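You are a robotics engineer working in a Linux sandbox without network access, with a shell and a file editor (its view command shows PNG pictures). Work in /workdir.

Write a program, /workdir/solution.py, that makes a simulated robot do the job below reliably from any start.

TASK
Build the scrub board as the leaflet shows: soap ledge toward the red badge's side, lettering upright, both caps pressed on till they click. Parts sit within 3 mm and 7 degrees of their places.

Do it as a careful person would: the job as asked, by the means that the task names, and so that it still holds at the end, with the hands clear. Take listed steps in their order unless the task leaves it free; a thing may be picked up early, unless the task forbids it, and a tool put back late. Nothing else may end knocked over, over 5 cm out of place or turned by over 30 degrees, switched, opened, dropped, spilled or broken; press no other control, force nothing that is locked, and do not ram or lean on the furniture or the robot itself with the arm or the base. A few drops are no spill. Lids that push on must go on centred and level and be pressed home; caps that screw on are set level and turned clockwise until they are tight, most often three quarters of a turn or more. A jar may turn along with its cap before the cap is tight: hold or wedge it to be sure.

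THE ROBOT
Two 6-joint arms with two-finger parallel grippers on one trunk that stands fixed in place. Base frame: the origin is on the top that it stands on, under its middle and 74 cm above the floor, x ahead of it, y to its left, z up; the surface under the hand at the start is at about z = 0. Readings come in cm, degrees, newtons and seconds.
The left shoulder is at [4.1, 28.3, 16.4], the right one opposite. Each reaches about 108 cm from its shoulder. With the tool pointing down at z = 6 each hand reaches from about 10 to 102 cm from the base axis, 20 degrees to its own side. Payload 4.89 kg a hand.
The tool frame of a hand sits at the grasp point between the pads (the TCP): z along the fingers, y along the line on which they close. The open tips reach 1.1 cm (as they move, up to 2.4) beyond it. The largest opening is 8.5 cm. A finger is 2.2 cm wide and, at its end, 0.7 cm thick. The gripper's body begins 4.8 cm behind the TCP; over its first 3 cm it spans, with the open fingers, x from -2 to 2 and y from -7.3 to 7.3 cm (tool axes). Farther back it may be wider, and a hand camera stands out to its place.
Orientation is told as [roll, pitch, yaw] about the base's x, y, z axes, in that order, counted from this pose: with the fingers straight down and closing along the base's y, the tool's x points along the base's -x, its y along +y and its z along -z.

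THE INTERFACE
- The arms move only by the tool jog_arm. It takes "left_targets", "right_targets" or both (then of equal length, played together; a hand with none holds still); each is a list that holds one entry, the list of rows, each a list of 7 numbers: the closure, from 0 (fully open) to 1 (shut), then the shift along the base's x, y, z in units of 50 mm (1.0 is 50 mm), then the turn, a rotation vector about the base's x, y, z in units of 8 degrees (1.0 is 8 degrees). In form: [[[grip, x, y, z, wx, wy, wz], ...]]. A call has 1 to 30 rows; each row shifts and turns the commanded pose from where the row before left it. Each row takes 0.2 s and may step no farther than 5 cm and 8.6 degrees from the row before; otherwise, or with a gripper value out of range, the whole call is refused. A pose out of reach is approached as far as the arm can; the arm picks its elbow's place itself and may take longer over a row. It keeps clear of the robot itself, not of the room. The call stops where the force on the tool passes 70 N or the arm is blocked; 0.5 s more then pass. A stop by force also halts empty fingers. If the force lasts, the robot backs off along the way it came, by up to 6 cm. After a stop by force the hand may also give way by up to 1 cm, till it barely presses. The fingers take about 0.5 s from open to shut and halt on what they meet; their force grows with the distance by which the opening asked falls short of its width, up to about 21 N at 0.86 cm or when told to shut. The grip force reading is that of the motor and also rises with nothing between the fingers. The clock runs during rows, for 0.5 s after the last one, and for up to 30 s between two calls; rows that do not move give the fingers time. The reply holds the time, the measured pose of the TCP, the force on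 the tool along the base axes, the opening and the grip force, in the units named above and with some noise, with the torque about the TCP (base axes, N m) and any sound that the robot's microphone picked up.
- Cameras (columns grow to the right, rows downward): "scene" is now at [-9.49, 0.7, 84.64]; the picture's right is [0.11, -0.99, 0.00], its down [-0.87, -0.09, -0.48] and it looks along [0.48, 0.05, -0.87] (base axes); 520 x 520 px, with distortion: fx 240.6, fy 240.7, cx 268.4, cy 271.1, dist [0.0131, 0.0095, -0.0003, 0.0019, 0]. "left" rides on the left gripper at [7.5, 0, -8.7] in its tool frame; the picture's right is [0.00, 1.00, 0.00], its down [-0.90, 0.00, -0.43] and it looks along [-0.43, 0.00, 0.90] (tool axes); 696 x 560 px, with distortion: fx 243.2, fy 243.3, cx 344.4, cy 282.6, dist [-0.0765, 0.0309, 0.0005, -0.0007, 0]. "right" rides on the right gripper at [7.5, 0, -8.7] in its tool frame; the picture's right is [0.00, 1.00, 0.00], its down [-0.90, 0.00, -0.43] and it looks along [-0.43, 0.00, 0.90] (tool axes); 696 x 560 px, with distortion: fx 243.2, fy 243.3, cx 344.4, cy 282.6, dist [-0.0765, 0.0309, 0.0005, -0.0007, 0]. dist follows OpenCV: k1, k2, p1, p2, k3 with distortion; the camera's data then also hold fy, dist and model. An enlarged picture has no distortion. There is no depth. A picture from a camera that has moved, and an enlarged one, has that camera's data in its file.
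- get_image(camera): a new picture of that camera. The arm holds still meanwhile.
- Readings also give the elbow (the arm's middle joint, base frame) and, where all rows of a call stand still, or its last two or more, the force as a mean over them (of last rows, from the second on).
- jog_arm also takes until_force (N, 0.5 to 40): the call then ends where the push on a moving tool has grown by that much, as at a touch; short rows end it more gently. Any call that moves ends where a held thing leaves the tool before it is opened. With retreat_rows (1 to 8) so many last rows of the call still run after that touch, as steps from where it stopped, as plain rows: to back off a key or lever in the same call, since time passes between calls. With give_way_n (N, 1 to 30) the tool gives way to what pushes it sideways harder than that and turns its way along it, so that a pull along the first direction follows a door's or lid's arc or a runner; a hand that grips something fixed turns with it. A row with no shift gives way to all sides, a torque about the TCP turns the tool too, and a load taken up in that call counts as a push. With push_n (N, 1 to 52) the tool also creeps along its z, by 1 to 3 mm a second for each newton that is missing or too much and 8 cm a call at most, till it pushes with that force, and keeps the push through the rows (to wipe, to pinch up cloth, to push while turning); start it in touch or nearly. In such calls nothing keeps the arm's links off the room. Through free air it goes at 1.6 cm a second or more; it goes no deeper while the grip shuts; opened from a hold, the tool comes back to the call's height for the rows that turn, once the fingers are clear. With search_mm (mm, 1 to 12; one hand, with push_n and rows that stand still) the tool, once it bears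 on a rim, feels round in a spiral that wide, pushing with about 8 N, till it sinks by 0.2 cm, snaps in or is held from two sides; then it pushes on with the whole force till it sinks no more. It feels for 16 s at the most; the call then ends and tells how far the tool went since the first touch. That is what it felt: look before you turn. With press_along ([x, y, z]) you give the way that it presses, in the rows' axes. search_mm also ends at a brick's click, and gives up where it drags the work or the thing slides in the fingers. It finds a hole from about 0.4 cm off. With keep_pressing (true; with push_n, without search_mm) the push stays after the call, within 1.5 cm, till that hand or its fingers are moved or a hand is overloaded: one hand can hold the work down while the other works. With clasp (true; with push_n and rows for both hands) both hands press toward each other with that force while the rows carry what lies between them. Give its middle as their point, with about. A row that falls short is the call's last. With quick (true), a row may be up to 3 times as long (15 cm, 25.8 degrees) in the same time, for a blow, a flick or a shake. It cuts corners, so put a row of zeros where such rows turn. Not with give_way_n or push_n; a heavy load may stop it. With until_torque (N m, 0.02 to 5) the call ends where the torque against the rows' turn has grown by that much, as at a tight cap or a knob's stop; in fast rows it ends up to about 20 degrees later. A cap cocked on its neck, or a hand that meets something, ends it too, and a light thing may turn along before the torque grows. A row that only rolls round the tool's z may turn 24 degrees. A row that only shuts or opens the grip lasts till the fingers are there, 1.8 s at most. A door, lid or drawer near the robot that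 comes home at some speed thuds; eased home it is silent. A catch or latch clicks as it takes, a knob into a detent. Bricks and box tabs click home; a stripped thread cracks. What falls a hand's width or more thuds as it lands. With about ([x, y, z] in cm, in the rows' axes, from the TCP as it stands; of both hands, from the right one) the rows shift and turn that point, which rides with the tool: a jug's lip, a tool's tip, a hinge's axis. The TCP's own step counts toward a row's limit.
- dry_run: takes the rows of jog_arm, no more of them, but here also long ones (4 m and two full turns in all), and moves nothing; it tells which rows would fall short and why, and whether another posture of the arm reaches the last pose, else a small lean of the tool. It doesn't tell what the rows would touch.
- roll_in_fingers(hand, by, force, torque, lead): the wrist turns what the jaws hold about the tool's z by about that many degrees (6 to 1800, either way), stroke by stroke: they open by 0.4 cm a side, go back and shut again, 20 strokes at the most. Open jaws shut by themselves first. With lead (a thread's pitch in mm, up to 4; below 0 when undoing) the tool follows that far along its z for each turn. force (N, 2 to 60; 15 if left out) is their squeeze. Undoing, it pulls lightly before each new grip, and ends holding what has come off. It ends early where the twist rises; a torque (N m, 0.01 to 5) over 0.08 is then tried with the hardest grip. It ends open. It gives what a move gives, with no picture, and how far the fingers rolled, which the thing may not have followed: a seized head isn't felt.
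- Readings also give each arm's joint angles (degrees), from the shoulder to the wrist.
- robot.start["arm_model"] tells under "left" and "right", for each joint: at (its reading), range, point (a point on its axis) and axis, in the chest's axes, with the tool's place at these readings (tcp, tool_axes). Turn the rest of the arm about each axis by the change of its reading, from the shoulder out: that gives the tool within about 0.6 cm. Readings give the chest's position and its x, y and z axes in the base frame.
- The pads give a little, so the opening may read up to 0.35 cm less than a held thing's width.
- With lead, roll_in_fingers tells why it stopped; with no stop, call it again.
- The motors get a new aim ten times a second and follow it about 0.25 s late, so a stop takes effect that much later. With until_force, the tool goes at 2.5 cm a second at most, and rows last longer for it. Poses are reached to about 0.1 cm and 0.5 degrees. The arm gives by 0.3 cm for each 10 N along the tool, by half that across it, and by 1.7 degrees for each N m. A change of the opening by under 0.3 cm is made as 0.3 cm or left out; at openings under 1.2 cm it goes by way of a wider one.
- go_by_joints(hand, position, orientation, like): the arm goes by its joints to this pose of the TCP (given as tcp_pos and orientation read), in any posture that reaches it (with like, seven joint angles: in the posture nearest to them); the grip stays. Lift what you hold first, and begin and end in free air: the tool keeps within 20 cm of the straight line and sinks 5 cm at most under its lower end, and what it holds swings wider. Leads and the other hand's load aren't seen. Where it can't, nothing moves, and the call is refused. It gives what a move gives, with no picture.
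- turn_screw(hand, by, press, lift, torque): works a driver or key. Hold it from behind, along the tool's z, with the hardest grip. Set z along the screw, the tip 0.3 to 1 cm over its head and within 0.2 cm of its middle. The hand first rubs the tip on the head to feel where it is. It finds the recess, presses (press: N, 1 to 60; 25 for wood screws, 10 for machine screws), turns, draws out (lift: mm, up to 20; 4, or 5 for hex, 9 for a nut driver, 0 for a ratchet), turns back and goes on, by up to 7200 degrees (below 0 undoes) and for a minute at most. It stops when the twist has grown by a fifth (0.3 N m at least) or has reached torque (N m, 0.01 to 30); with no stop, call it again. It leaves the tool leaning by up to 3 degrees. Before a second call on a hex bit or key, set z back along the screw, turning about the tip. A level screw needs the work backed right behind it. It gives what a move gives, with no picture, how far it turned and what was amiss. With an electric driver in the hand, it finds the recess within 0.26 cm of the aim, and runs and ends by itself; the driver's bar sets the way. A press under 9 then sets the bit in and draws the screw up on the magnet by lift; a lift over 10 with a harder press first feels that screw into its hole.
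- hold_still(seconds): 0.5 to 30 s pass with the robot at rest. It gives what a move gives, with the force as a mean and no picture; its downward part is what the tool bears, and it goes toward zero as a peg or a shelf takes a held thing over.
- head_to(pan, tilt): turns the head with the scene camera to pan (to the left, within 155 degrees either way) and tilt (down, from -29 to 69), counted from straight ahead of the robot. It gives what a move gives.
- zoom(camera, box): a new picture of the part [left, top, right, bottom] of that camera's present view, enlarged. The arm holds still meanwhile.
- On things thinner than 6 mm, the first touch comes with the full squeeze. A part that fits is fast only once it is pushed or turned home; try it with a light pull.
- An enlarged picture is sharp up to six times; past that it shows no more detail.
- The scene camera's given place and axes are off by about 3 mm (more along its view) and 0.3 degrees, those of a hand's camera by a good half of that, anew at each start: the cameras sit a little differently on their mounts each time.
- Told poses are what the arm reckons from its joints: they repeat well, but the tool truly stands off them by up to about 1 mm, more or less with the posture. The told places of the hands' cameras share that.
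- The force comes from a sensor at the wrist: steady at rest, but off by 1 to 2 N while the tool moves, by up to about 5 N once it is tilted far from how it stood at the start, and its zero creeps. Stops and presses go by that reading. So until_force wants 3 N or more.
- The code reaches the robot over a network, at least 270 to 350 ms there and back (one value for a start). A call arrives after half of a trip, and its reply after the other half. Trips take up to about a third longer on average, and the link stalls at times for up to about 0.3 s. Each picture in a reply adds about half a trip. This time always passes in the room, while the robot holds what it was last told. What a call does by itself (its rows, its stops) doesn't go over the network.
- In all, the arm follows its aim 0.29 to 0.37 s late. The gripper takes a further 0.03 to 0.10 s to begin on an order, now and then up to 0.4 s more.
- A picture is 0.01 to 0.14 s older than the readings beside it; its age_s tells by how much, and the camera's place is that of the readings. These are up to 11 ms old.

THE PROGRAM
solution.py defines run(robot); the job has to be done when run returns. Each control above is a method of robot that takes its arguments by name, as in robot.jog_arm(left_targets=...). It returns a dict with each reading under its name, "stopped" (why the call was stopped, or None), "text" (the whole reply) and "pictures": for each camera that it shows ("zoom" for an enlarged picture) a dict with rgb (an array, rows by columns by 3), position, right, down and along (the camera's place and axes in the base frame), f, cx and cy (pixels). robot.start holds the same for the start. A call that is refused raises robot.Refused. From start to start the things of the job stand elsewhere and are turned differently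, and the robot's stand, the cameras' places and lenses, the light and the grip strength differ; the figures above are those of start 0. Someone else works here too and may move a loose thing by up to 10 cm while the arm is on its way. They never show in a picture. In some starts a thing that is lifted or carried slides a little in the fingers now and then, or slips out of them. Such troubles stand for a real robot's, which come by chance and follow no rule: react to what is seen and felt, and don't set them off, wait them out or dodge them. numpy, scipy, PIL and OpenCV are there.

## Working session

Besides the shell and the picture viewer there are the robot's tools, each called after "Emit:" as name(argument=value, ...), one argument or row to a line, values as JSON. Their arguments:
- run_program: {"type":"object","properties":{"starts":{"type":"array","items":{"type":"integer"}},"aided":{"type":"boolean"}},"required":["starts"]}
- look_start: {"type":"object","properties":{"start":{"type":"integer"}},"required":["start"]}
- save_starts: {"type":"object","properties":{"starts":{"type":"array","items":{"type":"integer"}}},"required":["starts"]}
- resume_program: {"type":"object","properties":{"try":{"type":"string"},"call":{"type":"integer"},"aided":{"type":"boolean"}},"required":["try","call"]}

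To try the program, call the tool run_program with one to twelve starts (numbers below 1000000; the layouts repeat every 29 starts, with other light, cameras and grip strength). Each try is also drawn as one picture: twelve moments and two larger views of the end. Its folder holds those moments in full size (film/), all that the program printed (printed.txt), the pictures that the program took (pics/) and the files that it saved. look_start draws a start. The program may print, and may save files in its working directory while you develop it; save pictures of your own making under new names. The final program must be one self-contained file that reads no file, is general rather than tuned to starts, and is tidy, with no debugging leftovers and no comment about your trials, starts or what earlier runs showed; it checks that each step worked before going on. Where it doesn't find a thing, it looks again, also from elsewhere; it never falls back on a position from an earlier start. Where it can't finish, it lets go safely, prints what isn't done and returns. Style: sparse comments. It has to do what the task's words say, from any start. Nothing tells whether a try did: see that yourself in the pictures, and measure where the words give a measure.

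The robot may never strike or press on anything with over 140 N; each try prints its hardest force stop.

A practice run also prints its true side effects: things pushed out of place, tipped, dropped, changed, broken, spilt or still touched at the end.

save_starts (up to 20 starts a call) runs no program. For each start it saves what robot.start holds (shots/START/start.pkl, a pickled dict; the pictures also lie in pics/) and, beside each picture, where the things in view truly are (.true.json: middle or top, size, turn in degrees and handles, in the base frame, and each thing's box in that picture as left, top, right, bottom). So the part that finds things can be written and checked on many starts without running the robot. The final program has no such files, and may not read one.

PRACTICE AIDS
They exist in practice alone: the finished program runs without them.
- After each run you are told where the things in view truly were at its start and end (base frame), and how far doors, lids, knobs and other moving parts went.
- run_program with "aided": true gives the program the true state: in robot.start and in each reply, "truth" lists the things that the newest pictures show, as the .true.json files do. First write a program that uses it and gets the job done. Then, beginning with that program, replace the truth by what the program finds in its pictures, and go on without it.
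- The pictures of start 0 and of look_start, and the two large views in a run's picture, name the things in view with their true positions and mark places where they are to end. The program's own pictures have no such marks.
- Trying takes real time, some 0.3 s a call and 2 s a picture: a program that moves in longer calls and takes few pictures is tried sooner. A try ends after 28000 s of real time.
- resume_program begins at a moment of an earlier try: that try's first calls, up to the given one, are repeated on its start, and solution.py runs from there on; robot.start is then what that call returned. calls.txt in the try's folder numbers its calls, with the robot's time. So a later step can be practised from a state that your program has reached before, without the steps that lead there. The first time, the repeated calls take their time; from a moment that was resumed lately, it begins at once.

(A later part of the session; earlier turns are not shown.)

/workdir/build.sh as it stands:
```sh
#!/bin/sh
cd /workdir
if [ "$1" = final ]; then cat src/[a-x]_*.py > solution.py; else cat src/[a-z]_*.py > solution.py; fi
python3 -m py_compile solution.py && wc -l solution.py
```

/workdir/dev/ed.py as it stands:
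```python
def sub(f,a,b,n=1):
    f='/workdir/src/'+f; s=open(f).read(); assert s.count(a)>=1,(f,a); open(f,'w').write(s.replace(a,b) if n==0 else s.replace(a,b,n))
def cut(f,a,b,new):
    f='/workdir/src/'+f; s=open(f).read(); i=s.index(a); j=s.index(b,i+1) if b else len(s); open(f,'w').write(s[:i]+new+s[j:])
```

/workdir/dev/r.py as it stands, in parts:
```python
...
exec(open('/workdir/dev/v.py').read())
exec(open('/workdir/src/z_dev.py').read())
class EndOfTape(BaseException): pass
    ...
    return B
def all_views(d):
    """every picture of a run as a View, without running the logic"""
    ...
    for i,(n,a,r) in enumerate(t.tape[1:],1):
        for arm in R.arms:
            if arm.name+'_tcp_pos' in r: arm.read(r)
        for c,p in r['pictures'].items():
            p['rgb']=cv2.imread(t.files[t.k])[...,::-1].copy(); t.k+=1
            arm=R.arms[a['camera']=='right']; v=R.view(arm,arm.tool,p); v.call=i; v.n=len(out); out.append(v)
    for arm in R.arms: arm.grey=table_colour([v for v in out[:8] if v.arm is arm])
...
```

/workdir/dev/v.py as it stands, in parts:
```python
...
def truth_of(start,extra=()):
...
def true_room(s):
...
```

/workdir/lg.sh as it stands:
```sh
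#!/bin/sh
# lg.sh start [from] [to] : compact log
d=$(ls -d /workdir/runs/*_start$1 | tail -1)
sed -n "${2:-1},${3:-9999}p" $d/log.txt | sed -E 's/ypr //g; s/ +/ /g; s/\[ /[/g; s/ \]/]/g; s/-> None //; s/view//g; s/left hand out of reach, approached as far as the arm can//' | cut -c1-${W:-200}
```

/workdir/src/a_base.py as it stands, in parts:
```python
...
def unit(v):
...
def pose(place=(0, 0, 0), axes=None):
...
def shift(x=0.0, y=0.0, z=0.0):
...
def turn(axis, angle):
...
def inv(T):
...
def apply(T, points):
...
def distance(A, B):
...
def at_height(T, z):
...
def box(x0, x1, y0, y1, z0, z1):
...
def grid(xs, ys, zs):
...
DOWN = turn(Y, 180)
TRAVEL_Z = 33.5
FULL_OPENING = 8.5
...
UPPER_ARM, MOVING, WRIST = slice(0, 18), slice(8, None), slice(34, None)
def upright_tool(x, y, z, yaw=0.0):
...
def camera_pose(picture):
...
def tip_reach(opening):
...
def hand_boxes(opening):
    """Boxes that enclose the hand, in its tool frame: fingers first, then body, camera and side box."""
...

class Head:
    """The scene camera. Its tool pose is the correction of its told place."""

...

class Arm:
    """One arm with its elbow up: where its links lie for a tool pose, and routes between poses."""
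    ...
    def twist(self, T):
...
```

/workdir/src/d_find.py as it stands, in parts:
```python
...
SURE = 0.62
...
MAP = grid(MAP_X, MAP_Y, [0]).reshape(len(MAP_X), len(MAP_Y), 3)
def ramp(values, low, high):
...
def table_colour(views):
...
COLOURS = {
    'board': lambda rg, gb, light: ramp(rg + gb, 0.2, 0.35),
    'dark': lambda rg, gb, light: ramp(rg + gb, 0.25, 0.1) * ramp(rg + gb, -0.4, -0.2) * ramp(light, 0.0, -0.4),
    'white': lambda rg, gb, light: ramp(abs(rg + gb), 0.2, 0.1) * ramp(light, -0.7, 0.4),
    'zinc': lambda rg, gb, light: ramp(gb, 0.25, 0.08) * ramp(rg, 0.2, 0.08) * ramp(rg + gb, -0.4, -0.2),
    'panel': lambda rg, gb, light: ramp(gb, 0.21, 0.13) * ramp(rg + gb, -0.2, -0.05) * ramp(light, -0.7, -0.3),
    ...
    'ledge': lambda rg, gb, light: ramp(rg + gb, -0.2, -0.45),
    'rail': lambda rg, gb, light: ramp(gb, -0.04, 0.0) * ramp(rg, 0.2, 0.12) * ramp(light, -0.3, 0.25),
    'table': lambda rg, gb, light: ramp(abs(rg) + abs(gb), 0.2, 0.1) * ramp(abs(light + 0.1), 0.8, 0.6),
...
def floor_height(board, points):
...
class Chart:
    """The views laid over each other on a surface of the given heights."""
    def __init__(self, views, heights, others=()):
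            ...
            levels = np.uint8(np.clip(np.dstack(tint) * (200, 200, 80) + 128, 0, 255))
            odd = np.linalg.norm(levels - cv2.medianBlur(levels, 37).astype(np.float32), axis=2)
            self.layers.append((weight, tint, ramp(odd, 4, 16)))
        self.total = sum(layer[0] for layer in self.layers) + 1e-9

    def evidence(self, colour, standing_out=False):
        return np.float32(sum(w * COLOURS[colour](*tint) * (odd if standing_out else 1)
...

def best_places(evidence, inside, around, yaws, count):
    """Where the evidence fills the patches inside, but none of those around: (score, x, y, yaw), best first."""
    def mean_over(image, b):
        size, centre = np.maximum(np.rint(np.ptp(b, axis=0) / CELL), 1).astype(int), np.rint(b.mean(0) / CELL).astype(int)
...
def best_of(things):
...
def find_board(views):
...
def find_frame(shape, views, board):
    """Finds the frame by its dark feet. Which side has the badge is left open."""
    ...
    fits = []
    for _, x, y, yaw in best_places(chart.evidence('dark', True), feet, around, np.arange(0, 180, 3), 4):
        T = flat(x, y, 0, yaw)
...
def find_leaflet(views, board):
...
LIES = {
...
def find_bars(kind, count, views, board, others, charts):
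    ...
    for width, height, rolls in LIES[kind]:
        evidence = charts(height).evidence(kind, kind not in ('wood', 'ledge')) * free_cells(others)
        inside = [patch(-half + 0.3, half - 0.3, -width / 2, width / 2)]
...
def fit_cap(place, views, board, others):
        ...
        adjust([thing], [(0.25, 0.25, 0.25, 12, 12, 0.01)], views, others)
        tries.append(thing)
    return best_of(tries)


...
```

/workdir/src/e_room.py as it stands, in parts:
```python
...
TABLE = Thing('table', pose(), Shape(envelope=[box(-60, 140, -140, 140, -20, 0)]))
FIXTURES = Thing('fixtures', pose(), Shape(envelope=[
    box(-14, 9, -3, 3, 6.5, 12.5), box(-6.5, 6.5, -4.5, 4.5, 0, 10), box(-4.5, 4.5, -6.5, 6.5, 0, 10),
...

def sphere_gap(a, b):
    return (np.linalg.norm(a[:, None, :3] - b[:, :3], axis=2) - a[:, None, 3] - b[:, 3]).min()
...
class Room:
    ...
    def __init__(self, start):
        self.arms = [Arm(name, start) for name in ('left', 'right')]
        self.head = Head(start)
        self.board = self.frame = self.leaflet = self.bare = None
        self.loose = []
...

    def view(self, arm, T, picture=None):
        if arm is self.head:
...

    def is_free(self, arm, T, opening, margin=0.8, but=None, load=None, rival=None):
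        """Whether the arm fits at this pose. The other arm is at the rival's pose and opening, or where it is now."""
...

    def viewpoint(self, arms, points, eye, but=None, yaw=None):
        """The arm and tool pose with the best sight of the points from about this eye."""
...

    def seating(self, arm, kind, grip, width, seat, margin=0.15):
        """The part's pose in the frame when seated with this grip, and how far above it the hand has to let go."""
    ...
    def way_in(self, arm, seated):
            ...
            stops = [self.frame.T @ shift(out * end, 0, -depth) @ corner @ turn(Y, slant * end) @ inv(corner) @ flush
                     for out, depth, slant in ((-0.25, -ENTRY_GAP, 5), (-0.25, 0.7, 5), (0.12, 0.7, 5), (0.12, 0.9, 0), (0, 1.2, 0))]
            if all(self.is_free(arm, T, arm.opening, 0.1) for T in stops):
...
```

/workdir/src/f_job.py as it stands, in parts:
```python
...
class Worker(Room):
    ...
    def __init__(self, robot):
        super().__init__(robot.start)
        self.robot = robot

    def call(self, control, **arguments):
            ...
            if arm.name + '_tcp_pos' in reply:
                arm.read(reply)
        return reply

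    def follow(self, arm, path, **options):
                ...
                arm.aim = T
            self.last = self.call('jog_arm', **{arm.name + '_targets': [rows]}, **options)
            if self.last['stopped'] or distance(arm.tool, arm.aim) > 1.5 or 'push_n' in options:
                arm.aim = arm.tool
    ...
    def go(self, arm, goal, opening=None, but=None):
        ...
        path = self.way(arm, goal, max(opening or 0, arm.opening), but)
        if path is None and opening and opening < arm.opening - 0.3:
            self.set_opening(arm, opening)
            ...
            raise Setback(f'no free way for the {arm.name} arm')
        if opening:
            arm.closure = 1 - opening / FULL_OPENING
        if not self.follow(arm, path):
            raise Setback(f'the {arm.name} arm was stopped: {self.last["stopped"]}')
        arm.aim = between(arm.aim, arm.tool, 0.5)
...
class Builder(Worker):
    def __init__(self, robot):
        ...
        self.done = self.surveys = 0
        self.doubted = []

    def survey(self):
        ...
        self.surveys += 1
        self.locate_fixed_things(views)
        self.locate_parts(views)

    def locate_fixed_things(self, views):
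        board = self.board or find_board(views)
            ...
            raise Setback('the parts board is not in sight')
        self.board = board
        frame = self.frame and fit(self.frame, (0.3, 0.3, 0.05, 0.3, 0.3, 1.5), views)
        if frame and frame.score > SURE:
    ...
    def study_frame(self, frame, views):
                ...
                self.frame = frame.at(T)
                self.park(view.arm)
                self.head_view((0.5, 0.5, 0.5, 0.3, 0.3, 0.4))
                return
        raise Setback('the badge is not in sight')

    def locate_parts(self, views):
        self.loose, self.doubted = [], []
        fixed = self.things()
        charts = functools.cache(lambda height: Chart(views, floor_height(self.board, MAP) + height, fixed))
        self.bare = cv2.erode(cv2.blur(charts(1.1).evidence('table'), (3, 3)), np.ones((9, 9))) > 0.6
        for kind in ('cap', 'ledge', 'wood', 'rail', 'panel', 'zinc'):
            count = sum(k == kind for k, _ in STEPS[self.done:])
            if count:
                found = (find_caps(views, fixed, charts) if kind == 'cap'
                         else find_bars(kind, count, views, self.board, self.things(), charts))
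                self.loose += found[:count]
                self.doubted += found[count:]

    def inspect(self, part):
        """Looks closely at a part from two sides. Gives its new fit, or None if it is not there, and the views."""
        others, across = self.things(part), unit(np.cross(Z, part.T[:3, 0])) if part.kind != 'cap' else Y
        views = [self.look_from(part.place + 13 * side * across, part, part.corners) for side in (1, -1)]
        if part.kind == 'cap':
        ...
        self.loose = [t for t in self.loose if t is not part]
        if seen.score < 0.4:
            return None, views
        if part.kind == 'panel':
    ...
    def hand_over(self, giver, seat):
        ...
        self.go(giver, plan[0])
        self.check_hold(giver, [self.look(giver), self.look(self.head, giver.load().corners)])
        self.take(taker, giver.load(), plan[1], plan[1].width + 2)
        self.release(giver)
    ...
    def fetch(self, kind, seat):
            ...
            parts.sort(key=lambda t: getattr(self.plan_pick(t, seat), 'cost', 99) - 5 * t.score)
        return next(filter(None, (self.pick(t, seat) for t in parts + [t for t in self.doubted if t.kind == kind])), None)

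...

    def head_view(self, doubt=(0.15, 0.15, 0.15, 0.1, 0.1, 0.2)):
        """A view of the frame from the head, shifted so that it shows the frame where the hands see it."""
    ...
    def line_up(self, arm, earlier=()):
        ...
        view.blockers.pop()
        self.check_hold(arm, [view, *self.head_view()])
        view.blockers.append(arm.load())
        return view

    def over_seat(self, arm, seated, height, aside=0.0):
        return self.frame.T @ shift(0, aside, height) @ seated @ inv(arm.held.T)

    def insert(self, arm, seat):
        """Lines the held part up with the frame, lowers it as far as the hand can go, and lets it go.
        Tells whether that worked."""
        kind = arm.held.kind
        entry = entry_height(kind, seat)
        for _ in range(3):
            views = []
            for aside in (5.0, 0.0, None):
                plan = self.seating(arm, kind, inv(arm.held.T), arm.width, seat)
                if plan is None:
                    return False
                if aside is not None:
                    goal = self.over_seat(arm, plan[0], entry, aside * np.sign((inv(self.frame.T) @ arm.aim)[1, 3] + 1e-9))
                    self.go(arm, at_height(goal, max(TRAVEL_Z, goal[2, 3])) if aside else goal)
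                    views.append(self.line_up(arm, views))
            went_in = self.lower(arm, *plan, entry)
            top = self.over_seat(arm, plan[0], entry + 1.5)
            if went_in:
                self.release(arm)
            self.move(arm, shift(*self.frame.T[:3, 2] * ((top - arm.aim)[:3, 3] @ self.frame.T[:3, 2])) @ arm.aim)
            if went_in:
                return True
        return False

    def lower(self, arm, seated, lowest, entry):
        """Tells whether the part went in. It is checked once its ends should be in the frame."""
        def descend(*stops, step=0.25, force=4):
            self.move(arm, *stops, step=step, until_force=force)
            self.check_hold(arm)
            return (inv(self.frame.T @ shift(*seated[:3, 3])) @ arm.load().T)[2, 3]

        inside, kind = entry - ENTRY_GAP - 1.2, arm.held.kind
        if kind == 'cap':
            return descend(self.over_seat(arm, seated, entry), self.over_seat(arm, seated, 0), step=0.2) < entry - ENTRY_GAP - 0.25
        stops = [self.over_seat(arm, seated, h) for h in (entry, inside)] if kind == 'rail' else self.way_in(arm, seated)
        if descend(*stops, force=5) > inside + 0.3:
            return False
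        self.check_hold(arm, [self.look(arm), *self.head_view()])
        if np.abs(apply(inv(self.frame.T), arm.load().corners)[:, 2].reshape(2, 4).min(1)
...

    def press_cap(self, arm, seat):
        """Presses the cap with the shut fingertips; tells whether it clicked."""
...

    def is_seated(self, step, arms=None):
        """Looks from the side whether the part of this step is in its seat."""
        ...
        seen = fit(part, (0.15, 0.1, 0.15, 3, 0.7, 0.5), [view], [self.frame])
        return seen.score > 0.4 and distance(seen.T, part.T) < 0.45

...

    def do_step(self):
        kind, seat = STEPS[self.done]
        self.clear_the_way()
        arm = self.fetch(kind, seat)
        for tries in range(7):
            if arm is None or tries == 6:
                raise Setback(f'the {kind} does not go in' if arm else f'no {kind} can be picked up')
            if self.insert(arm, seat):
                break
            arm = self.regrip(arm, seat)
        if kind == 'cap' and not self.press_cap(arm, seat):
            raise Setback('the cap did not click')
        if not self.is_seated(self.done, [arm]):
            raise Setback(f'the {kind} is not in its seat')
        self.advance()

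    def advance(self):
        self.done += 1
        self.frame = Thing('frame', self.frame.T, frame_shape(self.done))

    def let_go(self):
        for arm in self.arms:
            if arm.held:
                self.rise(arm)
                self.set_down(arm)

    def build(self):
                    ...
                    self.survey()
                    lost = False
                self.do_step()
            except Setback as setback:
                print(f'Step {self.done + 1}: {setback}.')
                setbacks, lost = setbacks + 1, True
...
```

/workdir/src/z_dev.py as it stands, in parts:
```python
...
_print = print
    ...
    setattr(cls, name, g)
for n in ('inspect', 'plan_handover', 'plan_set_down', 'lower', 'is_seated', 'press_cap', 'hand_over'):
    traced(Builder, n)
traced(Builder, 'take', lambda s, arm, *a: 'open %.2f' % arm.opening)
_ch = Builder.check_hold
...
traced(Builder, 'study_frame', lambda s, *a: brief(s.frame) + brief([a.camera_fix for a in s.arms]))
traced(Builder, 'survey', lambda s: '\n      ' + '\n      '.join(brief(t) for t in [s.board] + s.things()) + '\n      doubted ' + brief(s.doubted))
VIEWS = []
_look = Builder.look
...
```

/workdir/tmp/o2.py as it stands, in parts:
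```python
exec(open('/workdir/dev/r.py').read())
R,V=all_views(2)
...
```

```bash
cd /workdir && python3 - <<'E'
exec(open('dev/ed.py').read())
# rail by brightness
sub('d_find.py',"""ramp(gb, -0.04, 0.0) * ramp(rg, 0.2, 0.12) * ramp(light, -0.3, 0.25),""","""ramp(gb, -0.16, -0.1) * ramp(rg, 0.2, 0.12) * ramp(light, -0.4, 0.0),""")
sub('d_find.py',"""            odd = np.linalg.norm(levels - cv2.medianBlur(levels, 37).astype(np.float32), axis=2)
            self.layers.append((weight, tint, ramp(odd, 4, 16)))
""","""            odd = levels - cv2.medianBlur(levels, 37).astype(np.float32)
            self.layers.append((weight, tint, ramp(np.linalg.norm(odd, axis=2), 4, 16), ramp(odd[..., 2], 2, 12)))
""")
cut('d_find.py',"    def evidence(","\n\ndef best_places",'''    def evidence(self, colour):
        """Where the colour is. Greys count where they stand out, and the rail's pale wood where it is brighter."""
        return np.float32(sum(weight * COLOURS[colour](*tint) * dict(dark=odd, zinc=odd, panel=odd, rail=brighter).get(colour, 1)
                              for weight, tint, odd, brighter in self.layers) / self.total)
''')
sub('d_find.py',"chart.evidence('dark', True)","chart.evidence('dark')")
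sub('d_find.py',"evidence(kind, kind not in ('wood', 'ledge'))","evidence(kind)")
E
cat > dev/bench.py <<'E'
exec(open('/workdir/dev/r.py').read())
def dataset(d):
    s=int(d.split('start')[-1]); ex=[]
    if os.path.exists(d+'/survey.pkl'):
        B=Builder(type('R',(),dict(start=pickle.load(open(f'/workdir/shots/{s%29}/start.pkl','rb')))))
        V=[]
        for o in pickle.load(open(d+'/survey.pkl','rb')):
            a=B.arms[o['hand']=='right']; b=B.other(a); a.tool=o['tool']; b.tool=o['other']; b.spheres=b.links(b.tool); V.append(B.view(a,a.tool,o['pic'])); ex+=o['truth'] or []
        for a in B.arms: a.grey=table_colour([v for v in V if v.arm is a])
    else:
        R,V=all_views(d,8); B=Builder(type('R',(),dict(start=pickle.load(open(f'/workdir/shots/{s%29}/start.pkl','rb'))))); 
    f=f'/workdir/tmp/truth{s%29}.json'
    return s,B,V,truth_of(s,ex+(json.load(open(f)) if os.path.exists(f) else []))
def one(d):
    s,B,V,tr=dataset(d); t0=time.time()
    B.board=find_board(V); B.frame=find_frame(frame_shape(0),V,B.board); B.leaflet=find_leaflet(V,B.board)
    if B.leaflet.score<0.5: B.leaflet=None
    sure,doubted=[],[]
    def fake(part):
        t=min((t for t in tr if t['kind']==part.kind),key=lambda t:np.linalg.norm(part.place-t['centre']),default=None)
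        ok=t is not None and np.linalg.norm(part.place-t['centre'])<1.5
        doubted.append('%s%.2f%s'%(part.kind,part.score,'+' if ok else '-(%d,%d)'%tuple(part.place[:2])))
        B.loose=[o for o in B.loose if o is not part]+([part] if ok else [])
        return (part if ok else None),[]
    B.inspect=fake
    B.locate_parts(V)
    out=[]
    for t in tr:
        if t['kind'] in LIES or t['kind']=='cap':
            e=min([np.linalg.norm(p.place-t['centre']) for p in B.loose if p.kind==t['kind']],default=99)
            if e>(0.9 if t['kind']=='cap' else 0.4): out.append('MISS %s(%d,%d) %.1f'%(t['kind'],*t['centre'][:2],e))
    for p in B.loose:
        if min([np.linalg.norm(p.place-t['centre']) for t in tr if t['kind']==p.kind],default=99)>1.5: out.append('EXTRA %s%.2f(%d,%d)'%(p.kind,p.score,*p.place[:2]))
    return '%d(%d) b%.2f f%.2f l%.2f n%d %s %s %ds'%(s,s%29,B.board.score,B.frame.score,B.leaflet.score if B.leaflet else 0,len(B.loose),' '.join(out),' '.join(doubted),time.time()-t0)
if __name__=='__main__':
    import multiprocessing as mp
    ds=[d for a in sys.argv[1:] for d in sorted(glob.glob('/workdir/runs/'+a))]
    with mp.Pool(2) as p:
        for r in p.imap(one,ds): _print(r)
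E
python3 - <<'E'
exec(open('/workdir/dev/ed.py').read())
s=open('/workdir/dev/r.py').read().replace("def all_views(d):","def all_views(d,most=10**9):").replace("        for arm in R.arms:\n            if arm.name+'_tcp","        if len(out)>=most: break\n        for arm in R.arms:\n            if arm.name+'_tcp").replace("arm=R.arms[a['camera']=='right'];","\n            if a['camera']=='scene': continue\n            arm=R.arms[a['camera']=='right'];")
open('/workdir/dev/r.py','w').write(s)
cut('f_job.py',"    def locate_parts(","    def inspect(",'''    def locate_parts(self, views):
        """Finds the loose parts. Where too few of a kind are sure, the doubtful ones get a closer look."""
        self.loose, doubtful = [], []
        fixed, wanted = self.things(), collections.Counter(kind for kind, _ in STEPS[self.done:])
        charts = functools.cache(lambda height: Chart(views, floor_height(self.board, MAP) + height, fixed))
        self.bare = cv2.erode(cv2.blur(charts(1.1).evidence('table'), (3, 3)), np.ones((9, 9))) > 0.6
        for kind in filter(wanted.get, ('cap', 'ledge', 'wood', 'rail', 'panel', 'zinc')):
            found = (find_caps(views, fixed, charts) if kind == 'cap'
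                     else find_bars(kind, wanted[kind], views, self.board, self.things(), charts))
            self.loose += [t for t in found[:wanted[kind]] if t.score > SURE]
            doubtful += [t for t in found[:wanted[kind] + 2] if t not in self.loose]
        for part in sorted(doubtful, key=lambda t: -t.score):
            missing = sum(t.kind == part.kind for t in self.loose) < wanted[part.kind]
            if missing and all(t.gap(body_points(part)).mean() > 0.5 for t in self.loose):
                self.inspect(part)

''')
sub('f_job.py',"        self.doubted = []\n","")
sub('f_job.py',"for t in parts + [t for t in self.doubted if t.kind == kind])","for t in parts)")
sub('f_job.py',"if seen.score < 0.4:\n            return None, views","if seen.score < 0.47:\n            return None, views")
sub('z_dev.py'," + '\\n      doubted ' + brief(s.doubted)","")
E
time OMP_NUM_THREADS=1 python3 dev/bench.py '009*' '013_start3' '016*'
```

```text
100(13) b0.72 f0.74 l0.90 n12 MISS panel(55,10) 0.4 panel0.60+ 11s
101(14) b0.62 f0.72 l0.84 n11 MISS zinc(16,28) 25.1 MISS zinc(32,-9) 0.5 zinc0.58-(49,35) zinc0.54+ zinc0.42-(15,31) zinc0.35-(63,4) 10s
102(15) b0.68 f0.76 l0.86 n12   9s
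103(16) b0.58 f0.68 l0.81 n12  panel0.60+ zinc0.58+ wood0.55+ 14s
104(17) b0.63 f0.73 l0.89 n12   9s
105(18) b0.60 f0.70 l0.77 n12 MISS zinc(32,30) 1.4 MISS zinc(21,-14) 0.8 MISS ledge(40,-14) 0.4 zinc0.62+ zinc0.60+ wood0.58+ zinc0.48+ 11s
106(19) b0.49 f0.62 l0.70 n12 MISS zinc(37,25) 0.4 panel0.61+ zinc0.61+ wood0.56+ 14s
107(20) b0.78 f0.80 l0.87 n12   8s
108(21) b0.55 f0.66 l0.65 n12  zinc0.59+ panel0.58+ 12s
109(22) b0.66 f0.71 l0.80 n12  zinc0.61+ wood0.60+ 11s
110(23) b0.57 f0.64 l0.70 n12 MISS zinc(26,-14) 0.4 MISS wood(26,30) 0.4 MISS wood(38,33) 0.4 rail0.61+ ledge0.59+ zinc0.57+ zinc0.53+ wood0.50+ zinc0.50+ 12s
111(24) b0.55 f0.56 l0.66 n12 MISS zinc(15,27) 0.5 MISS ledge(40,-14) 0.7 MISS rail(11,-5) 0.4 wood0.62+ zinc0.62+ rail0.61+ zinc0.58+ zinc0.53+ wood0.52+ wood0.48+ 12smultiprocessing.pool.RemoteTraceback: 
"""
Traceback (most recent call last):
  File "/workdir/dev/bench.py", line 15, in one
    s,B,V,tr=dataset(d); t0=time.time()
             ~~~~~~~^^^
  File "/workdir/dev/bench.py", line 11, in dataset
    R,V=all_views(d,8); B=Builder(type('R',(),dict(start=pickle.load(open(f'/workdir/shots/{s%29}/start.pkl','rb')))));
        ~~~~~~~~~^^^^^
  File "<string>", line 33, in all_views
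  File "<string>", line 8, in __init__
FileNotFoundError: [Errno 2] No such file or directory: '/workdir/runs/013_start3/log.pkl'
"""

The above exception was the direct cause of the following exception:

Traceback (most recent call last):
  File "/workdir/dev/bench.py", line 39, in <module>
    for r in p.imap(one,ds): _print(r)
             ~~~~~~^^^^^^^^
FileNotFoundError: [Errno 2] No such file or directory: '/workdir/runs/013_start3/log.pkl'

real	1m9.724s
user	2m15.385s
sys	0m2.338s
```

```bash
cd /workdir && python3 dev/calls.py 17 310 319 | cut -c1-200; python3 - <<'E'
import pickle
L=pickle.load(open('/workdir/runs/016_start17/log.pkl','rb'))
t=L[316][2]['text']; print([l for l in t.split('\n') if not l.startswith(('left','right','chest','head p'))], list(L[316][2]))
E
grep -h "heard" runs/016*/log.txt | cut -c1-120; W=150 ./lg.sh 17 | grep -E "ledge|panel" | grep -v "^ [a-z]" | head -14
```

```text
310 jog l 12 g1.00 [-0.17  0.1  -1.74] [-1.4 -2.4 -0. ] {'until_force': 4} -> [37.29, -6.37, 29.14] [0.9, 10.3, -29.8] F [3.2, 0.1, 1.0] w 2.17 
311 jog l 3 g0.55 [0. 0. 0.] [ 0. -0.  0.]  -> [37.24, -6.36, 29.11] [0.8, 10.4, -30.0] F [0.2, -0.2, -0.2] w 3.8 
312 jog l 2 g0.55 [-0.   -0.01  3.45] [ 0. -0.  0.]  -> [37.24, -6.35, 32.56] [0.7, 10.3, -30.0] F [0.0, -0.1, -0.3] w 3.8 
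313 jog l 2 g0.55 [-0.16  0.12  1.93] [-5.7 -9.   0. ]  -> [37.04, -6.17, 34.47] [0.1, -0.2, -30.1] F [-0.8, 0.5, -0.4] w 3.76 
314 jog l 3 g1.00 [0. 0. 0.] [0. 0. 0.]  -> [37.09, -6.22, 34.53] [0.1, -0.2, -30.1] F [-0.6, 0.2, -0.4] w 0.0 
315 jog l 14 g1.00 [ 0.    0.01 -4.  ] [0. 0. 0.] {'until_force': 4} -> [37.05, -6.17, 30.55] [0.1, -0.2, -30.1] F [-0.1, -0.3, 0.8] w 0.0 stopped in row 14 (left hand): the force on the tool changed 
316 jog l 8 g1.00 [0. 0. 0.] [0. 0. 0.] {'push_n': 15} -> [37.08, -6.2, 30.39] [0.1, -0.4, -30.1] F [-2.4, 2.0, 15.1] w 0.0 
317 jog l 8 g1.00 [0. 0. 0.] [0. 0. 0.] {'push_n': 25} -> [37.09, -6.21, 30.38] [0.1, -0.6, -30.1] F [-3.7, 3.3, 25.7] w 0.0 
318 jog l 8 g1.00 [0. 0. 0.] [0. 0. 0.] {'push_n': 40} -> [37.1, -6.28, 30.38] [0.0, -0.8, -30.1] F [-5.1, 4.2, 40.8] w 0.0 
319 jog l 3 g1.00 [-0.04  0.02  3.  ] [0. 0. 0.]  -> [37.06, -6.14, 31.43] [0.4, -0.4, -30.0] F [0.2, 0.1, -0.5] w 0.0 
['time_s: 711.6', 'heard: snap'] ['stopped', 'text', 'time_s', 'left_tcp_pos', 'left_orientation', 'left_contact_force', 'left_mean force', 'left_ft_torque', 'left_grip_width', 'left_grip_force', 'left_joint angles', 'left_elbow', 'right_tcp_pos', 'right_orientation', 'right_contact_force', 'right_mean force', 'right_ft_torque', 'right_grip_width', 'right_grip_force', 'right_joint angles', 'right_elbow', "left joints allow a turn about the tool's z of", 'chest position', 'chest axes', 'head pan, tilt', 'heard', 'truth', 'pictures']
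  #52 t=140  | ['heard: thud'] | z 16.59 F [0.4, 0.6, 0.1]
  #316 t=712  | ['heard: snap'] | z 30.39 F [-2.4, 2.0, 15.1]
  #371 t=863  | ['heard: snap'] | z 30.42 F [-0.5, 0.9, 16.4]
  #53 t=143  | ['heard: thud'] | z 17.02 F [0.0, 0.2, 1.2]
 #217 inspect [ledge 0.80 (46.60 -19.26 1.52|-89.9 0.1 0.7)] -> [ledge 0.67 (46.61 -19.16 1.63|-90.0 -0.0 0.2), [88, 89]] 
 #222 take [right, ledge 0.67 (46.61 -19.16 1.63|-90.0 -0.0 0.2), G[(-2.30 -1.18 2.04|-0.0 0.0 180.0) w3.6 c0.0], 5.60, [88, 89]] open 3.65
 #226 hold [91, 92] ledge 0.71 (2.42 -1.19 2.08|0.0 -0.0 179.7) F 0.73 (37.16 2.96 0.89|-90.1 0.1 0.1)
 #229 hold [93, 94] ledge 0.74 (2.31 -1.18 2.09|-0.0 0.0 179.3) F 0.71 (37.16 2.99 0.88|-90.0 0.1 0.1)
 #234 hold [95, 96] ledge 0.76 (2.29 -1.13 2.14|-0.0 -0.1 179.3) F 0.74 (37.17 2.98 0.88|-90.0 0.0 0.2)
 #237 hold [97, 98] ledge 0.78 (2.31 -1.15 2.13|-0.0 0.2 178.5) F 0.73 (37.16 2.96 0.86|-90.0 -0.0 0.1)
 #240 hold [99, 100] ledge 0.78 (2.31 -1.13 2.16|0.1 -0.3 179.3) F 0.73 (37.16 2.96 0.86|-90.0 -0.0 0.1)
 #250 inspect [panel 0.75 (48.07 25.18 3.05|90.0 -0.0 0.1)] -> [panel 0.69 (48.15 25.20 3.11|90.0 0.0 -0.3), [102, 103]] 
 #255 take [left, panel 0.69 (48.15 25.20 3.11|90.0 0.0 -0.3), G[(-2.30 0.00 1.80|-0.0 0.0 180.0) w1.2 c0.0], 3.20, [102, 103]] open 1.22
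 #259 hold [105, 106] panel 0.82 (2.34 0.07 1.89|-0.0 0.1 178.6) F 0.78 (37.08 3.01 0.87|-90.1 0.1 -0.0)
 #262 hold [107, 108] panel 0.83 (2.33 0.10 1.86|0.1 0.2 178.5) F 0.79 (37.11 3.04 0.92|-90.1 0.1 -0.0)
 #265 hold [109, 110] panel 0.84 (2.30 0.08 1.84|0.1 0.2 178.5) F 0.79 (37.11 3.04 0.92|-90.1 0.1 -0.0)
```

```bash
cd /workdir && python3 - <<'E'
exec(open('dev/ed.py').read())
cut('a_base.py','class Head:','class Arm:','')
sub('e_room.py',"        self.head = Head(start)\n","        self.fixtures = fixtures(32, 3)\n")
cut('e_room.py',"FIXTURES = Thing(","def sphere_gap",'''MAST = [box(-14, 9, -3, 3, 6.5, 12.5), box(-6.5, 6.5, -4.5, 4.5, 0, 10), box(-4.5, 4.5, -6.5, 6.5, 0, 10),
        box(-20, 3, -3, 3, 0, 25), box(-20, -1, -3, 3, 25, 70)]
WALL, SHELF, LAUNDRY = box(36.5, 99, -99, 99, 0, 99), box(5, 99, -99, 99, 66.5, 99), box(-22, 99, 50, 99, 0, 16)


def fixtures(x, y):
    """What to keep off: the robot's mast, and the furniture round a parts board at this place."""
    return Thing('fixtures', pose(), Shape(envelope=[*MAST, *(b + (x, y, 0) for b in (WALL, SHELF, LAUNDRY))]))


''')
sub('e_room.py',"FIXTURES","self.fixtures",0)
cut('e_room.py',"    def view(","    def is_free(",'''    def view(self, arm, T, picture=None, rival=None):
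        other, links = self.other(arm), arm.links(T)
        blockers = [Thing('hand', T, Shape(envelope=hand_boxes(arm.opening)[:-1])),
                    self.hand(*(rival or (other.tool, other.opening))), self.fixtures]
        spheres = np.vstack([(arm.spheres if links is None else links)[:WRIST.start],
                             other.links(rival[0]) if rival else other.spheres])
        told = T @ arm.mount if picture is None else camera_pose(picture)
        return View(picture or arm.picture, told, arm, T, blockers, spheres)

''')
cut('e_room.py',"    def viewpoint(","    def seating(",'''    def viewpoint(self, arms, points, eye, but=None, yaw=None, rivals=None):
        """The arm and tool pose with the best sight of the points from about this eye.
        The other arm is parked, or else moves between the rivals' poses."""
        options, steps = [], [-12, -6, 0, 6, 12] if rivals else [-6, 0, 6]
        for arm, a, step in itertools.product(arms, range(0, 360, 45), grid(steps, steps, [0])):
            T = upright_tool(0, 0, TRAVEL_Z, a + (yaw or 0))
            T[:2, 3] += (eye + step - (T @ arm.mount)[:3, 3])[:2]
            if arm.links(T) is not None:
                turning = abs(arm.twist(T) - (arm.twist(arm.aim) or 0)) if yaw is None else 8 * min(a, 360 - a)
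                options.append((0.012 * np.linalg.norm(step) + turning / 1200 + 0.15 * (arm is not arms[0]), arm, T))
        best = (-9, None, None)
        for cost, arm, T in sorted(options, key=lambda o: o[0]):
            others = rivals or [self.parked(arm)]
            if 1 - cost > best[0] and all(self.is_free(arm, T, FULL_OPENING, rival=rival) for rival in others):
                sight = self.view(arm, T, rival=others[0]).sees(points, self.things(but)).mean()
                best = max(best, (sight - cost, arm, T), key=lambda o: o[0])
        return best[1:]

    def lookout(self, holder, T, seat):
        """Where the other hand sees a part that the holder has over its seat, and stays out of the holder's way."""
        arm, load = self.other(holder), holder.held.at(T @ holder.held.T)
        points = np.vstack([load.corners, apply(self.frame.T, grid([-9, 9], [-1.3, 1.3], [21, 24]))])
        eye = load.place + 28 * unit((arm.base - load.place) * (1, 1, 0))
        depth = min(entry_height(load.kind, seat), 12)
        rivals = [(shift(*step) @ T, holder.opening) for step in (0 * Z, -depth * Z, 2 * unit(eye - load.place))]
        return self.viewpoint([arm], points, eye, self.frame, rivals=[r for r in rivals if holder.links(r[0]) is not None])[1]

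''')
sub('e_room.py',"(0.12, 0.7, 5)","(0.08, 0.7, 5)")
sub('d_find.py',"""        tries.append(thing)
    return best_of(tries)
""","""        rim_points = apply(thing.T, thing.shape.edges[:, :3])
        afloat = (rim_points[:, 2] - floor_height(board, rim_points)).min()
        thing.score -= max(-0.7 * afloat, 0.3 * min(afloat, 0.4))
        tries.append(thing)
    return best_of(tries)
""")
f='f_job.py'
sub(f,"        self.robot = robot\n","        self.robot, self.stopped, self.heard = robot, None, ''\n")
sub(f,"""                arm.read(reply)
        return reply""","""                arm.read(reply)
        self.stopped, self.heard = reply['stopped'], self.heard + str(reply.get('heard', ''))
        return reply""")
sub(f,"self.last = self.call(","self.call(")
sub(f,"if self.last['stopped'] or","if self.stopped or")
sub(f,"""{self.last["stopped"]}""","{self.stopped}")
sub(f,"if path is None and opening and opening < arm.opening - 0.3:","if path is None and opening is not None and opening < arm.opening - 0.3:")
sub(f,"        if opening:\n","        if opening is not None:\n")
sub(f,"        self.board = board\n","        self.board, self.fixtures = board, fixtures(*board.place[:2])\n")
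sub(f,"""                self.park(view.arm)
                self.head_view((0.5, 0.5, 0.5, 0.3, 0.3, 0.4))
""","")
sub(f,"""        self.check_hold(giver, [self.look(giver), self.look(self.head, giver.load().corners)])
        self.take(taker, giver.load(), plan[1], plan[1].width + 2)""","""        view = self.look(giver)
        self.check_hold(giver, [view])
        self.take(taker, giver.load(), plan[1], plan[1].width + 2, [view])""")
cut(f,"    def head_view(","    def over_seat(",'''    def side_views(self, holder):
        """What the other hand sees of the frame's top, shifted so that the frame lies where the holder sees it."""
        view = self.look(self.other(holder), apply(self.frame.T, grid([-11, 11], [-2, 2], [17, 29])))
        seen = fit(self.frame, (0.15, 0.15, 0.1, 0.1, 0.1, 0.2), [view], [holder.load()])
        view.told = self.frame.T @ inv(seen.T) @ view.told
        view.correct()
        return [view] if seen.score > 0.4 else []

    def track_frame(self, arm, views):
        views[-1].blockers.append(arm.load())
        frame = fit(self.frame, (0.25, 0.25, 0.04, 0.3, 0.1, 1.0), views)
        views[-1].blockers.pop()
        if frame.score < 0.35:
            raise Setback('the frame is no longer where it was')
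        self.frame = frame

''')
cut(f,"    def insert(","    def lower(",'''    def insert(self, arm, seat):
        """Lines the held part up with the frame, lowers it as far as the hand can go, and lets it go.
        Tells whether that worked."""
        def plan():
            return self.seating(arm, arm.held.kind, inv(arm.held.T), arm.width, seat)

        if not plan():
            return False
        entry, watcher, up = entry_height(arm.held.kind, seat), self.other(arm), self.frame.T[:3, 2]
        beside = self.over_seat(arm, plan()[0], entry, math.copysign(5, (inv(self.frame.T) @ arm.aim)[1, 3]))
        self.go(arm, at_height(beside, max(TRAVEL_Z, beside[2, 3])))
        first = self.look(arm)
        self.track_frame(arm, [first])
        self.check_hold(arm, [first])
        first.blockers.append(arm.load())
        for attempt in range(3):
            if not plan():
                break
            self.go(arm, self.over_seat(arm, plan()[0], entry + 0.3))
            post = None if attempt else self.lookout(arm, arm.aim, seat)
            if post is not None and self.way(watcher, post, watcher.opening):
                self.go(watcher, post)
            view = self.look(arm)
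            self.track_frame(arm, [first, view])
            self.check_hold(arm, [view, *self.side_views(arm)])
            if plan():
                seated, lowest = plan()
                top = self.over_seat(arm, seated, entry + 1.5)
                went_in = self.lower(arm, seated, lowest, entry)
                if went_in:
                    self.release(arm)
                self.move(arm, shift(*up * ((top - arm.aim)[:3, 3] @ up)) @ arm.aim)
                if went_in:
                    break
        self.park(watcher)
        return arm.held is None

''')
sub(f,"if descend(*stops, force=5) >","if descend(*stops, force=5 if kind == 'rail' else 9) >")
sub(f,"*self.head_view()])\n        if np.abs","*self.side_views(arm)])\n        if np.abs")
cut(f,"    def press_cap(","    def is_seated(",'''    def press_cap(self, seat, arms):
        """Presses the cap with the shut fingertips; tells whether it clicked."""
        above = self.frame.T @ shift(*seat) @ shift(z=1.05 + tip_reach(0) + 1.5)
        options = [(arm, above @ turn(Z, yaw) @ DOWN) for arm in arms for yaw in range(0, 360, 30)]
        options = [(arm, T) for arm, T in options if self.is_free(arm, T, 0, rival=self.parked(arm))]
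        if not options:
            return False
        arm, T = min(options, key=lambda o: distance(o[0].aim, o[1]) + abs(o[0].twist(o[1]) - o[0].twist(o[0].aim)) / 30)
        self.park(self.other(arm))
        self.go(arm, T @ shift(z=-2), 0)
        self.set_opening(arm, 0)
        self.move(arm, T, step=1)
        self.move(arm, T @ shift(z=1.8), step=0.2, until_force=4)
        for force in (16, 26, 36):
            if not self.clicked():
                self.follow(arm, [arm.aim] * 8, push_n=force)
        self.move(arm, arm.aim @ shift(z=-4), step=1)
        return self.clicked()

    def clicked(self):
        return 'snap' in self.heard or 'click' in self.heard

''')
cut(f,"    def do_step(","    def let_go(",'''    def do_step(self):
        kind, seat = STEPS[self.done]
        self.clear_the_way()
        arm, self.heard = self.fetch(kind, seat), ''
        for tries in range(7):
            if arm is None or tries == 6:
                raise Setback(f'the {kind} does not go in' if arm else f'no {kind} can be picked up')
            if self.insert(arm, seat):
                break
            arm = self.regrip(arm, seat)
        if not self.confirm_step([arm]):
            raise Setback(f'the {kind} is not in its seat')

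    def confirm_step(self, arms):
        """Goes on to the next step if the part of this one is in its seat. A cap is pressed home first."""
        kind, seat = STEPS[self.done]
        if not self.is_seated(self.done, arms):
            return False
        if kind == 'cap' and not (self.clicked() or self.press_cap(seat, arms)):
            raise Setback('the cap did not click')
        self.done, self.heard = self.done + 1, ''
        self.frame = Thing('frame', self.frame.T, frame_shape(self.done))
        return True

''')
sub(f,"""        self.locate_fixed_things(views)
""","""        self.locate_fixed_things(views)
        if self.surveys > 1:
            self.confirm_step(self.arms)
""")
sub(f,"""                    lost = False
                self.do_step()
""","""                    lost = False
                else:
                    self.do_step()
""")
sub(f,"""        return seen.score > 0.4 and distance""","""        self.seen = seen
        return seen.score > 0.45 and distance""")
sub('z_dev.py',"'lower', 'is_seated', 'press_cap'","'lower', 'lookout', 'press_cap'")
sub('z_dev.py',"traced(Builder, 'take',","""def seat_note(s, step, *a):
    out = brief(s.seen)
    if step < 9:
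        k, seat = STEPS[step + 1]
        t = fit(Thing(k, s.frame.T @ shift(*seat)), (0.15, 0.1, 0.15, 3, 0.7, 0.5), VIEWS[-1:], [s.frame])
        out += ' next %.2f' % t.score
    return out
traced(Builder, 'is_seated', seat_note)
traced(Builder, 'take',""")
E
./build.sh; cat > tmp/p5.py <<'E'
exec(open('/workdir/dev/v.py').read())
for s in map(int,sys.argv[1:]):
    R=true_room(s); out=[]
    for arm in R.arms:
        for k,st in (('zinc',0),('cap',10),('cap',11)):
            R.frame=Thing('frame',R.frame.T,frame_shape(st)); g=grasps_of(k)[0]; seat=STEPS[st][1]
            arm.held=Thing(k,inv(g.T)); arm.opening=g.width
            p=R.seating(arm,k,g.T,g.width,seat)
            if not p: out.append('noseat'); continue
            T=R.frame.T@shift(z=entry_height(k,seat))@p[0]@g.T
            arm.tool=arm.aim=T; arm.spheres=arm.links(T); t0=time.time()
            P=R.lookout(arm,T,seat); w=R.other(arm)
            if P is None: out.append('NONE')
            else: out.append('%s(%d,%d)%.1f%s'%(w.name[0],*P[:2,3],R.view(w,P).sees(arm.load().corners,[]).mean(),'' if R.way(w,P,8.5) else ' NOWAY'))
            arm.held=None; arm.tool=arm.aim=arm.home; arm.spheres=arm.links(arm.home); arm.opening=8.5
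    print(s,*out,'%.1fs'%(time.time()-t0))
E
python3 tmp/p5.py 0 1 5 6 14 22 25
```

```text
1662 solution.py
0 r(34,-20)0.5 r(19,-16)0.2 r(30,-12)0.2 l(27,18)0.8 l(29,17)0.2 l(30,37)0.4 1.5s
1 r(18,0)0.5 r(22,-14)0.2 r(25,2)0.4 l(17,26)0.4 l(32,25)0.2 l(13,23)0.4 NOWAY 1.0s
5 r(28,-17)0.6 r(14,-1)0.2 r(30,-13)0.4 l(28,19)0.6 l(27,23)0.2 l(30,15)0.4 1.6s
6 r(25,-21)0.4 r(16,-11)0.2 NOWAY r(27,-13)0.4 l(17,20)0.5 l(26,18)0.2 l(14,21)0.1 1.3s
14 r(54,-6)0.6 r(35,-8)0.4 r(36,9)0.4 l(33,34)0.4 l(31,30)0.2 noseat 1.8s
22 r(26,-16)0.5 r(17,-19)0.4 r(21,-3)0.4 l(22,24)0.6 l(25,22)0.2 l(5,22)0.4 NOWAY 1.0s
25 r(48,-15)0.8 r(36,0)0.2 r(30,-18)0.2 l(27,10)0.6 l(34,8)0.2 l(20,12)0.1 2.1s
```

```bash
cd /workdir && python3 - <<'E'
exec(open('dev/ed.py').read())
sub('e_room.py',"""                best = max(best, (sight - cost, arm, T), key=lambda o: o[0])
""","""                if sight - cost > best[0] and (not rivals or self.way(arm, T, arm.opening)):
                    best = sight - cost, arm, T
""")
sub('f_job.py',"if post is not None and self.way(watcher, post, watcher.opening):","if post is not None:")
E
./build.sh; python3 tmp/p5.py 1 6 22
```

```text
1663 solution.py
1 r(18,0)0.5 r(22,-14)0.2 r(25,2)0.4 l(17,26)0.4 l(32,25)0.2 l(20,31)0.2 1.5s
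6 r(25,-21)0.4 r(16,-17)0.2 r(27,-13)0.4 l(17,20)0.5 l(26,18)0.2 l(14,21)0.1 1.6s
22 r(26,-16)0.5 r(17,-19)0.4 r(21,-3)0.4 l(22,24)0.6 l(25,22)0.2 l(31,36)0.2 1.6s
```

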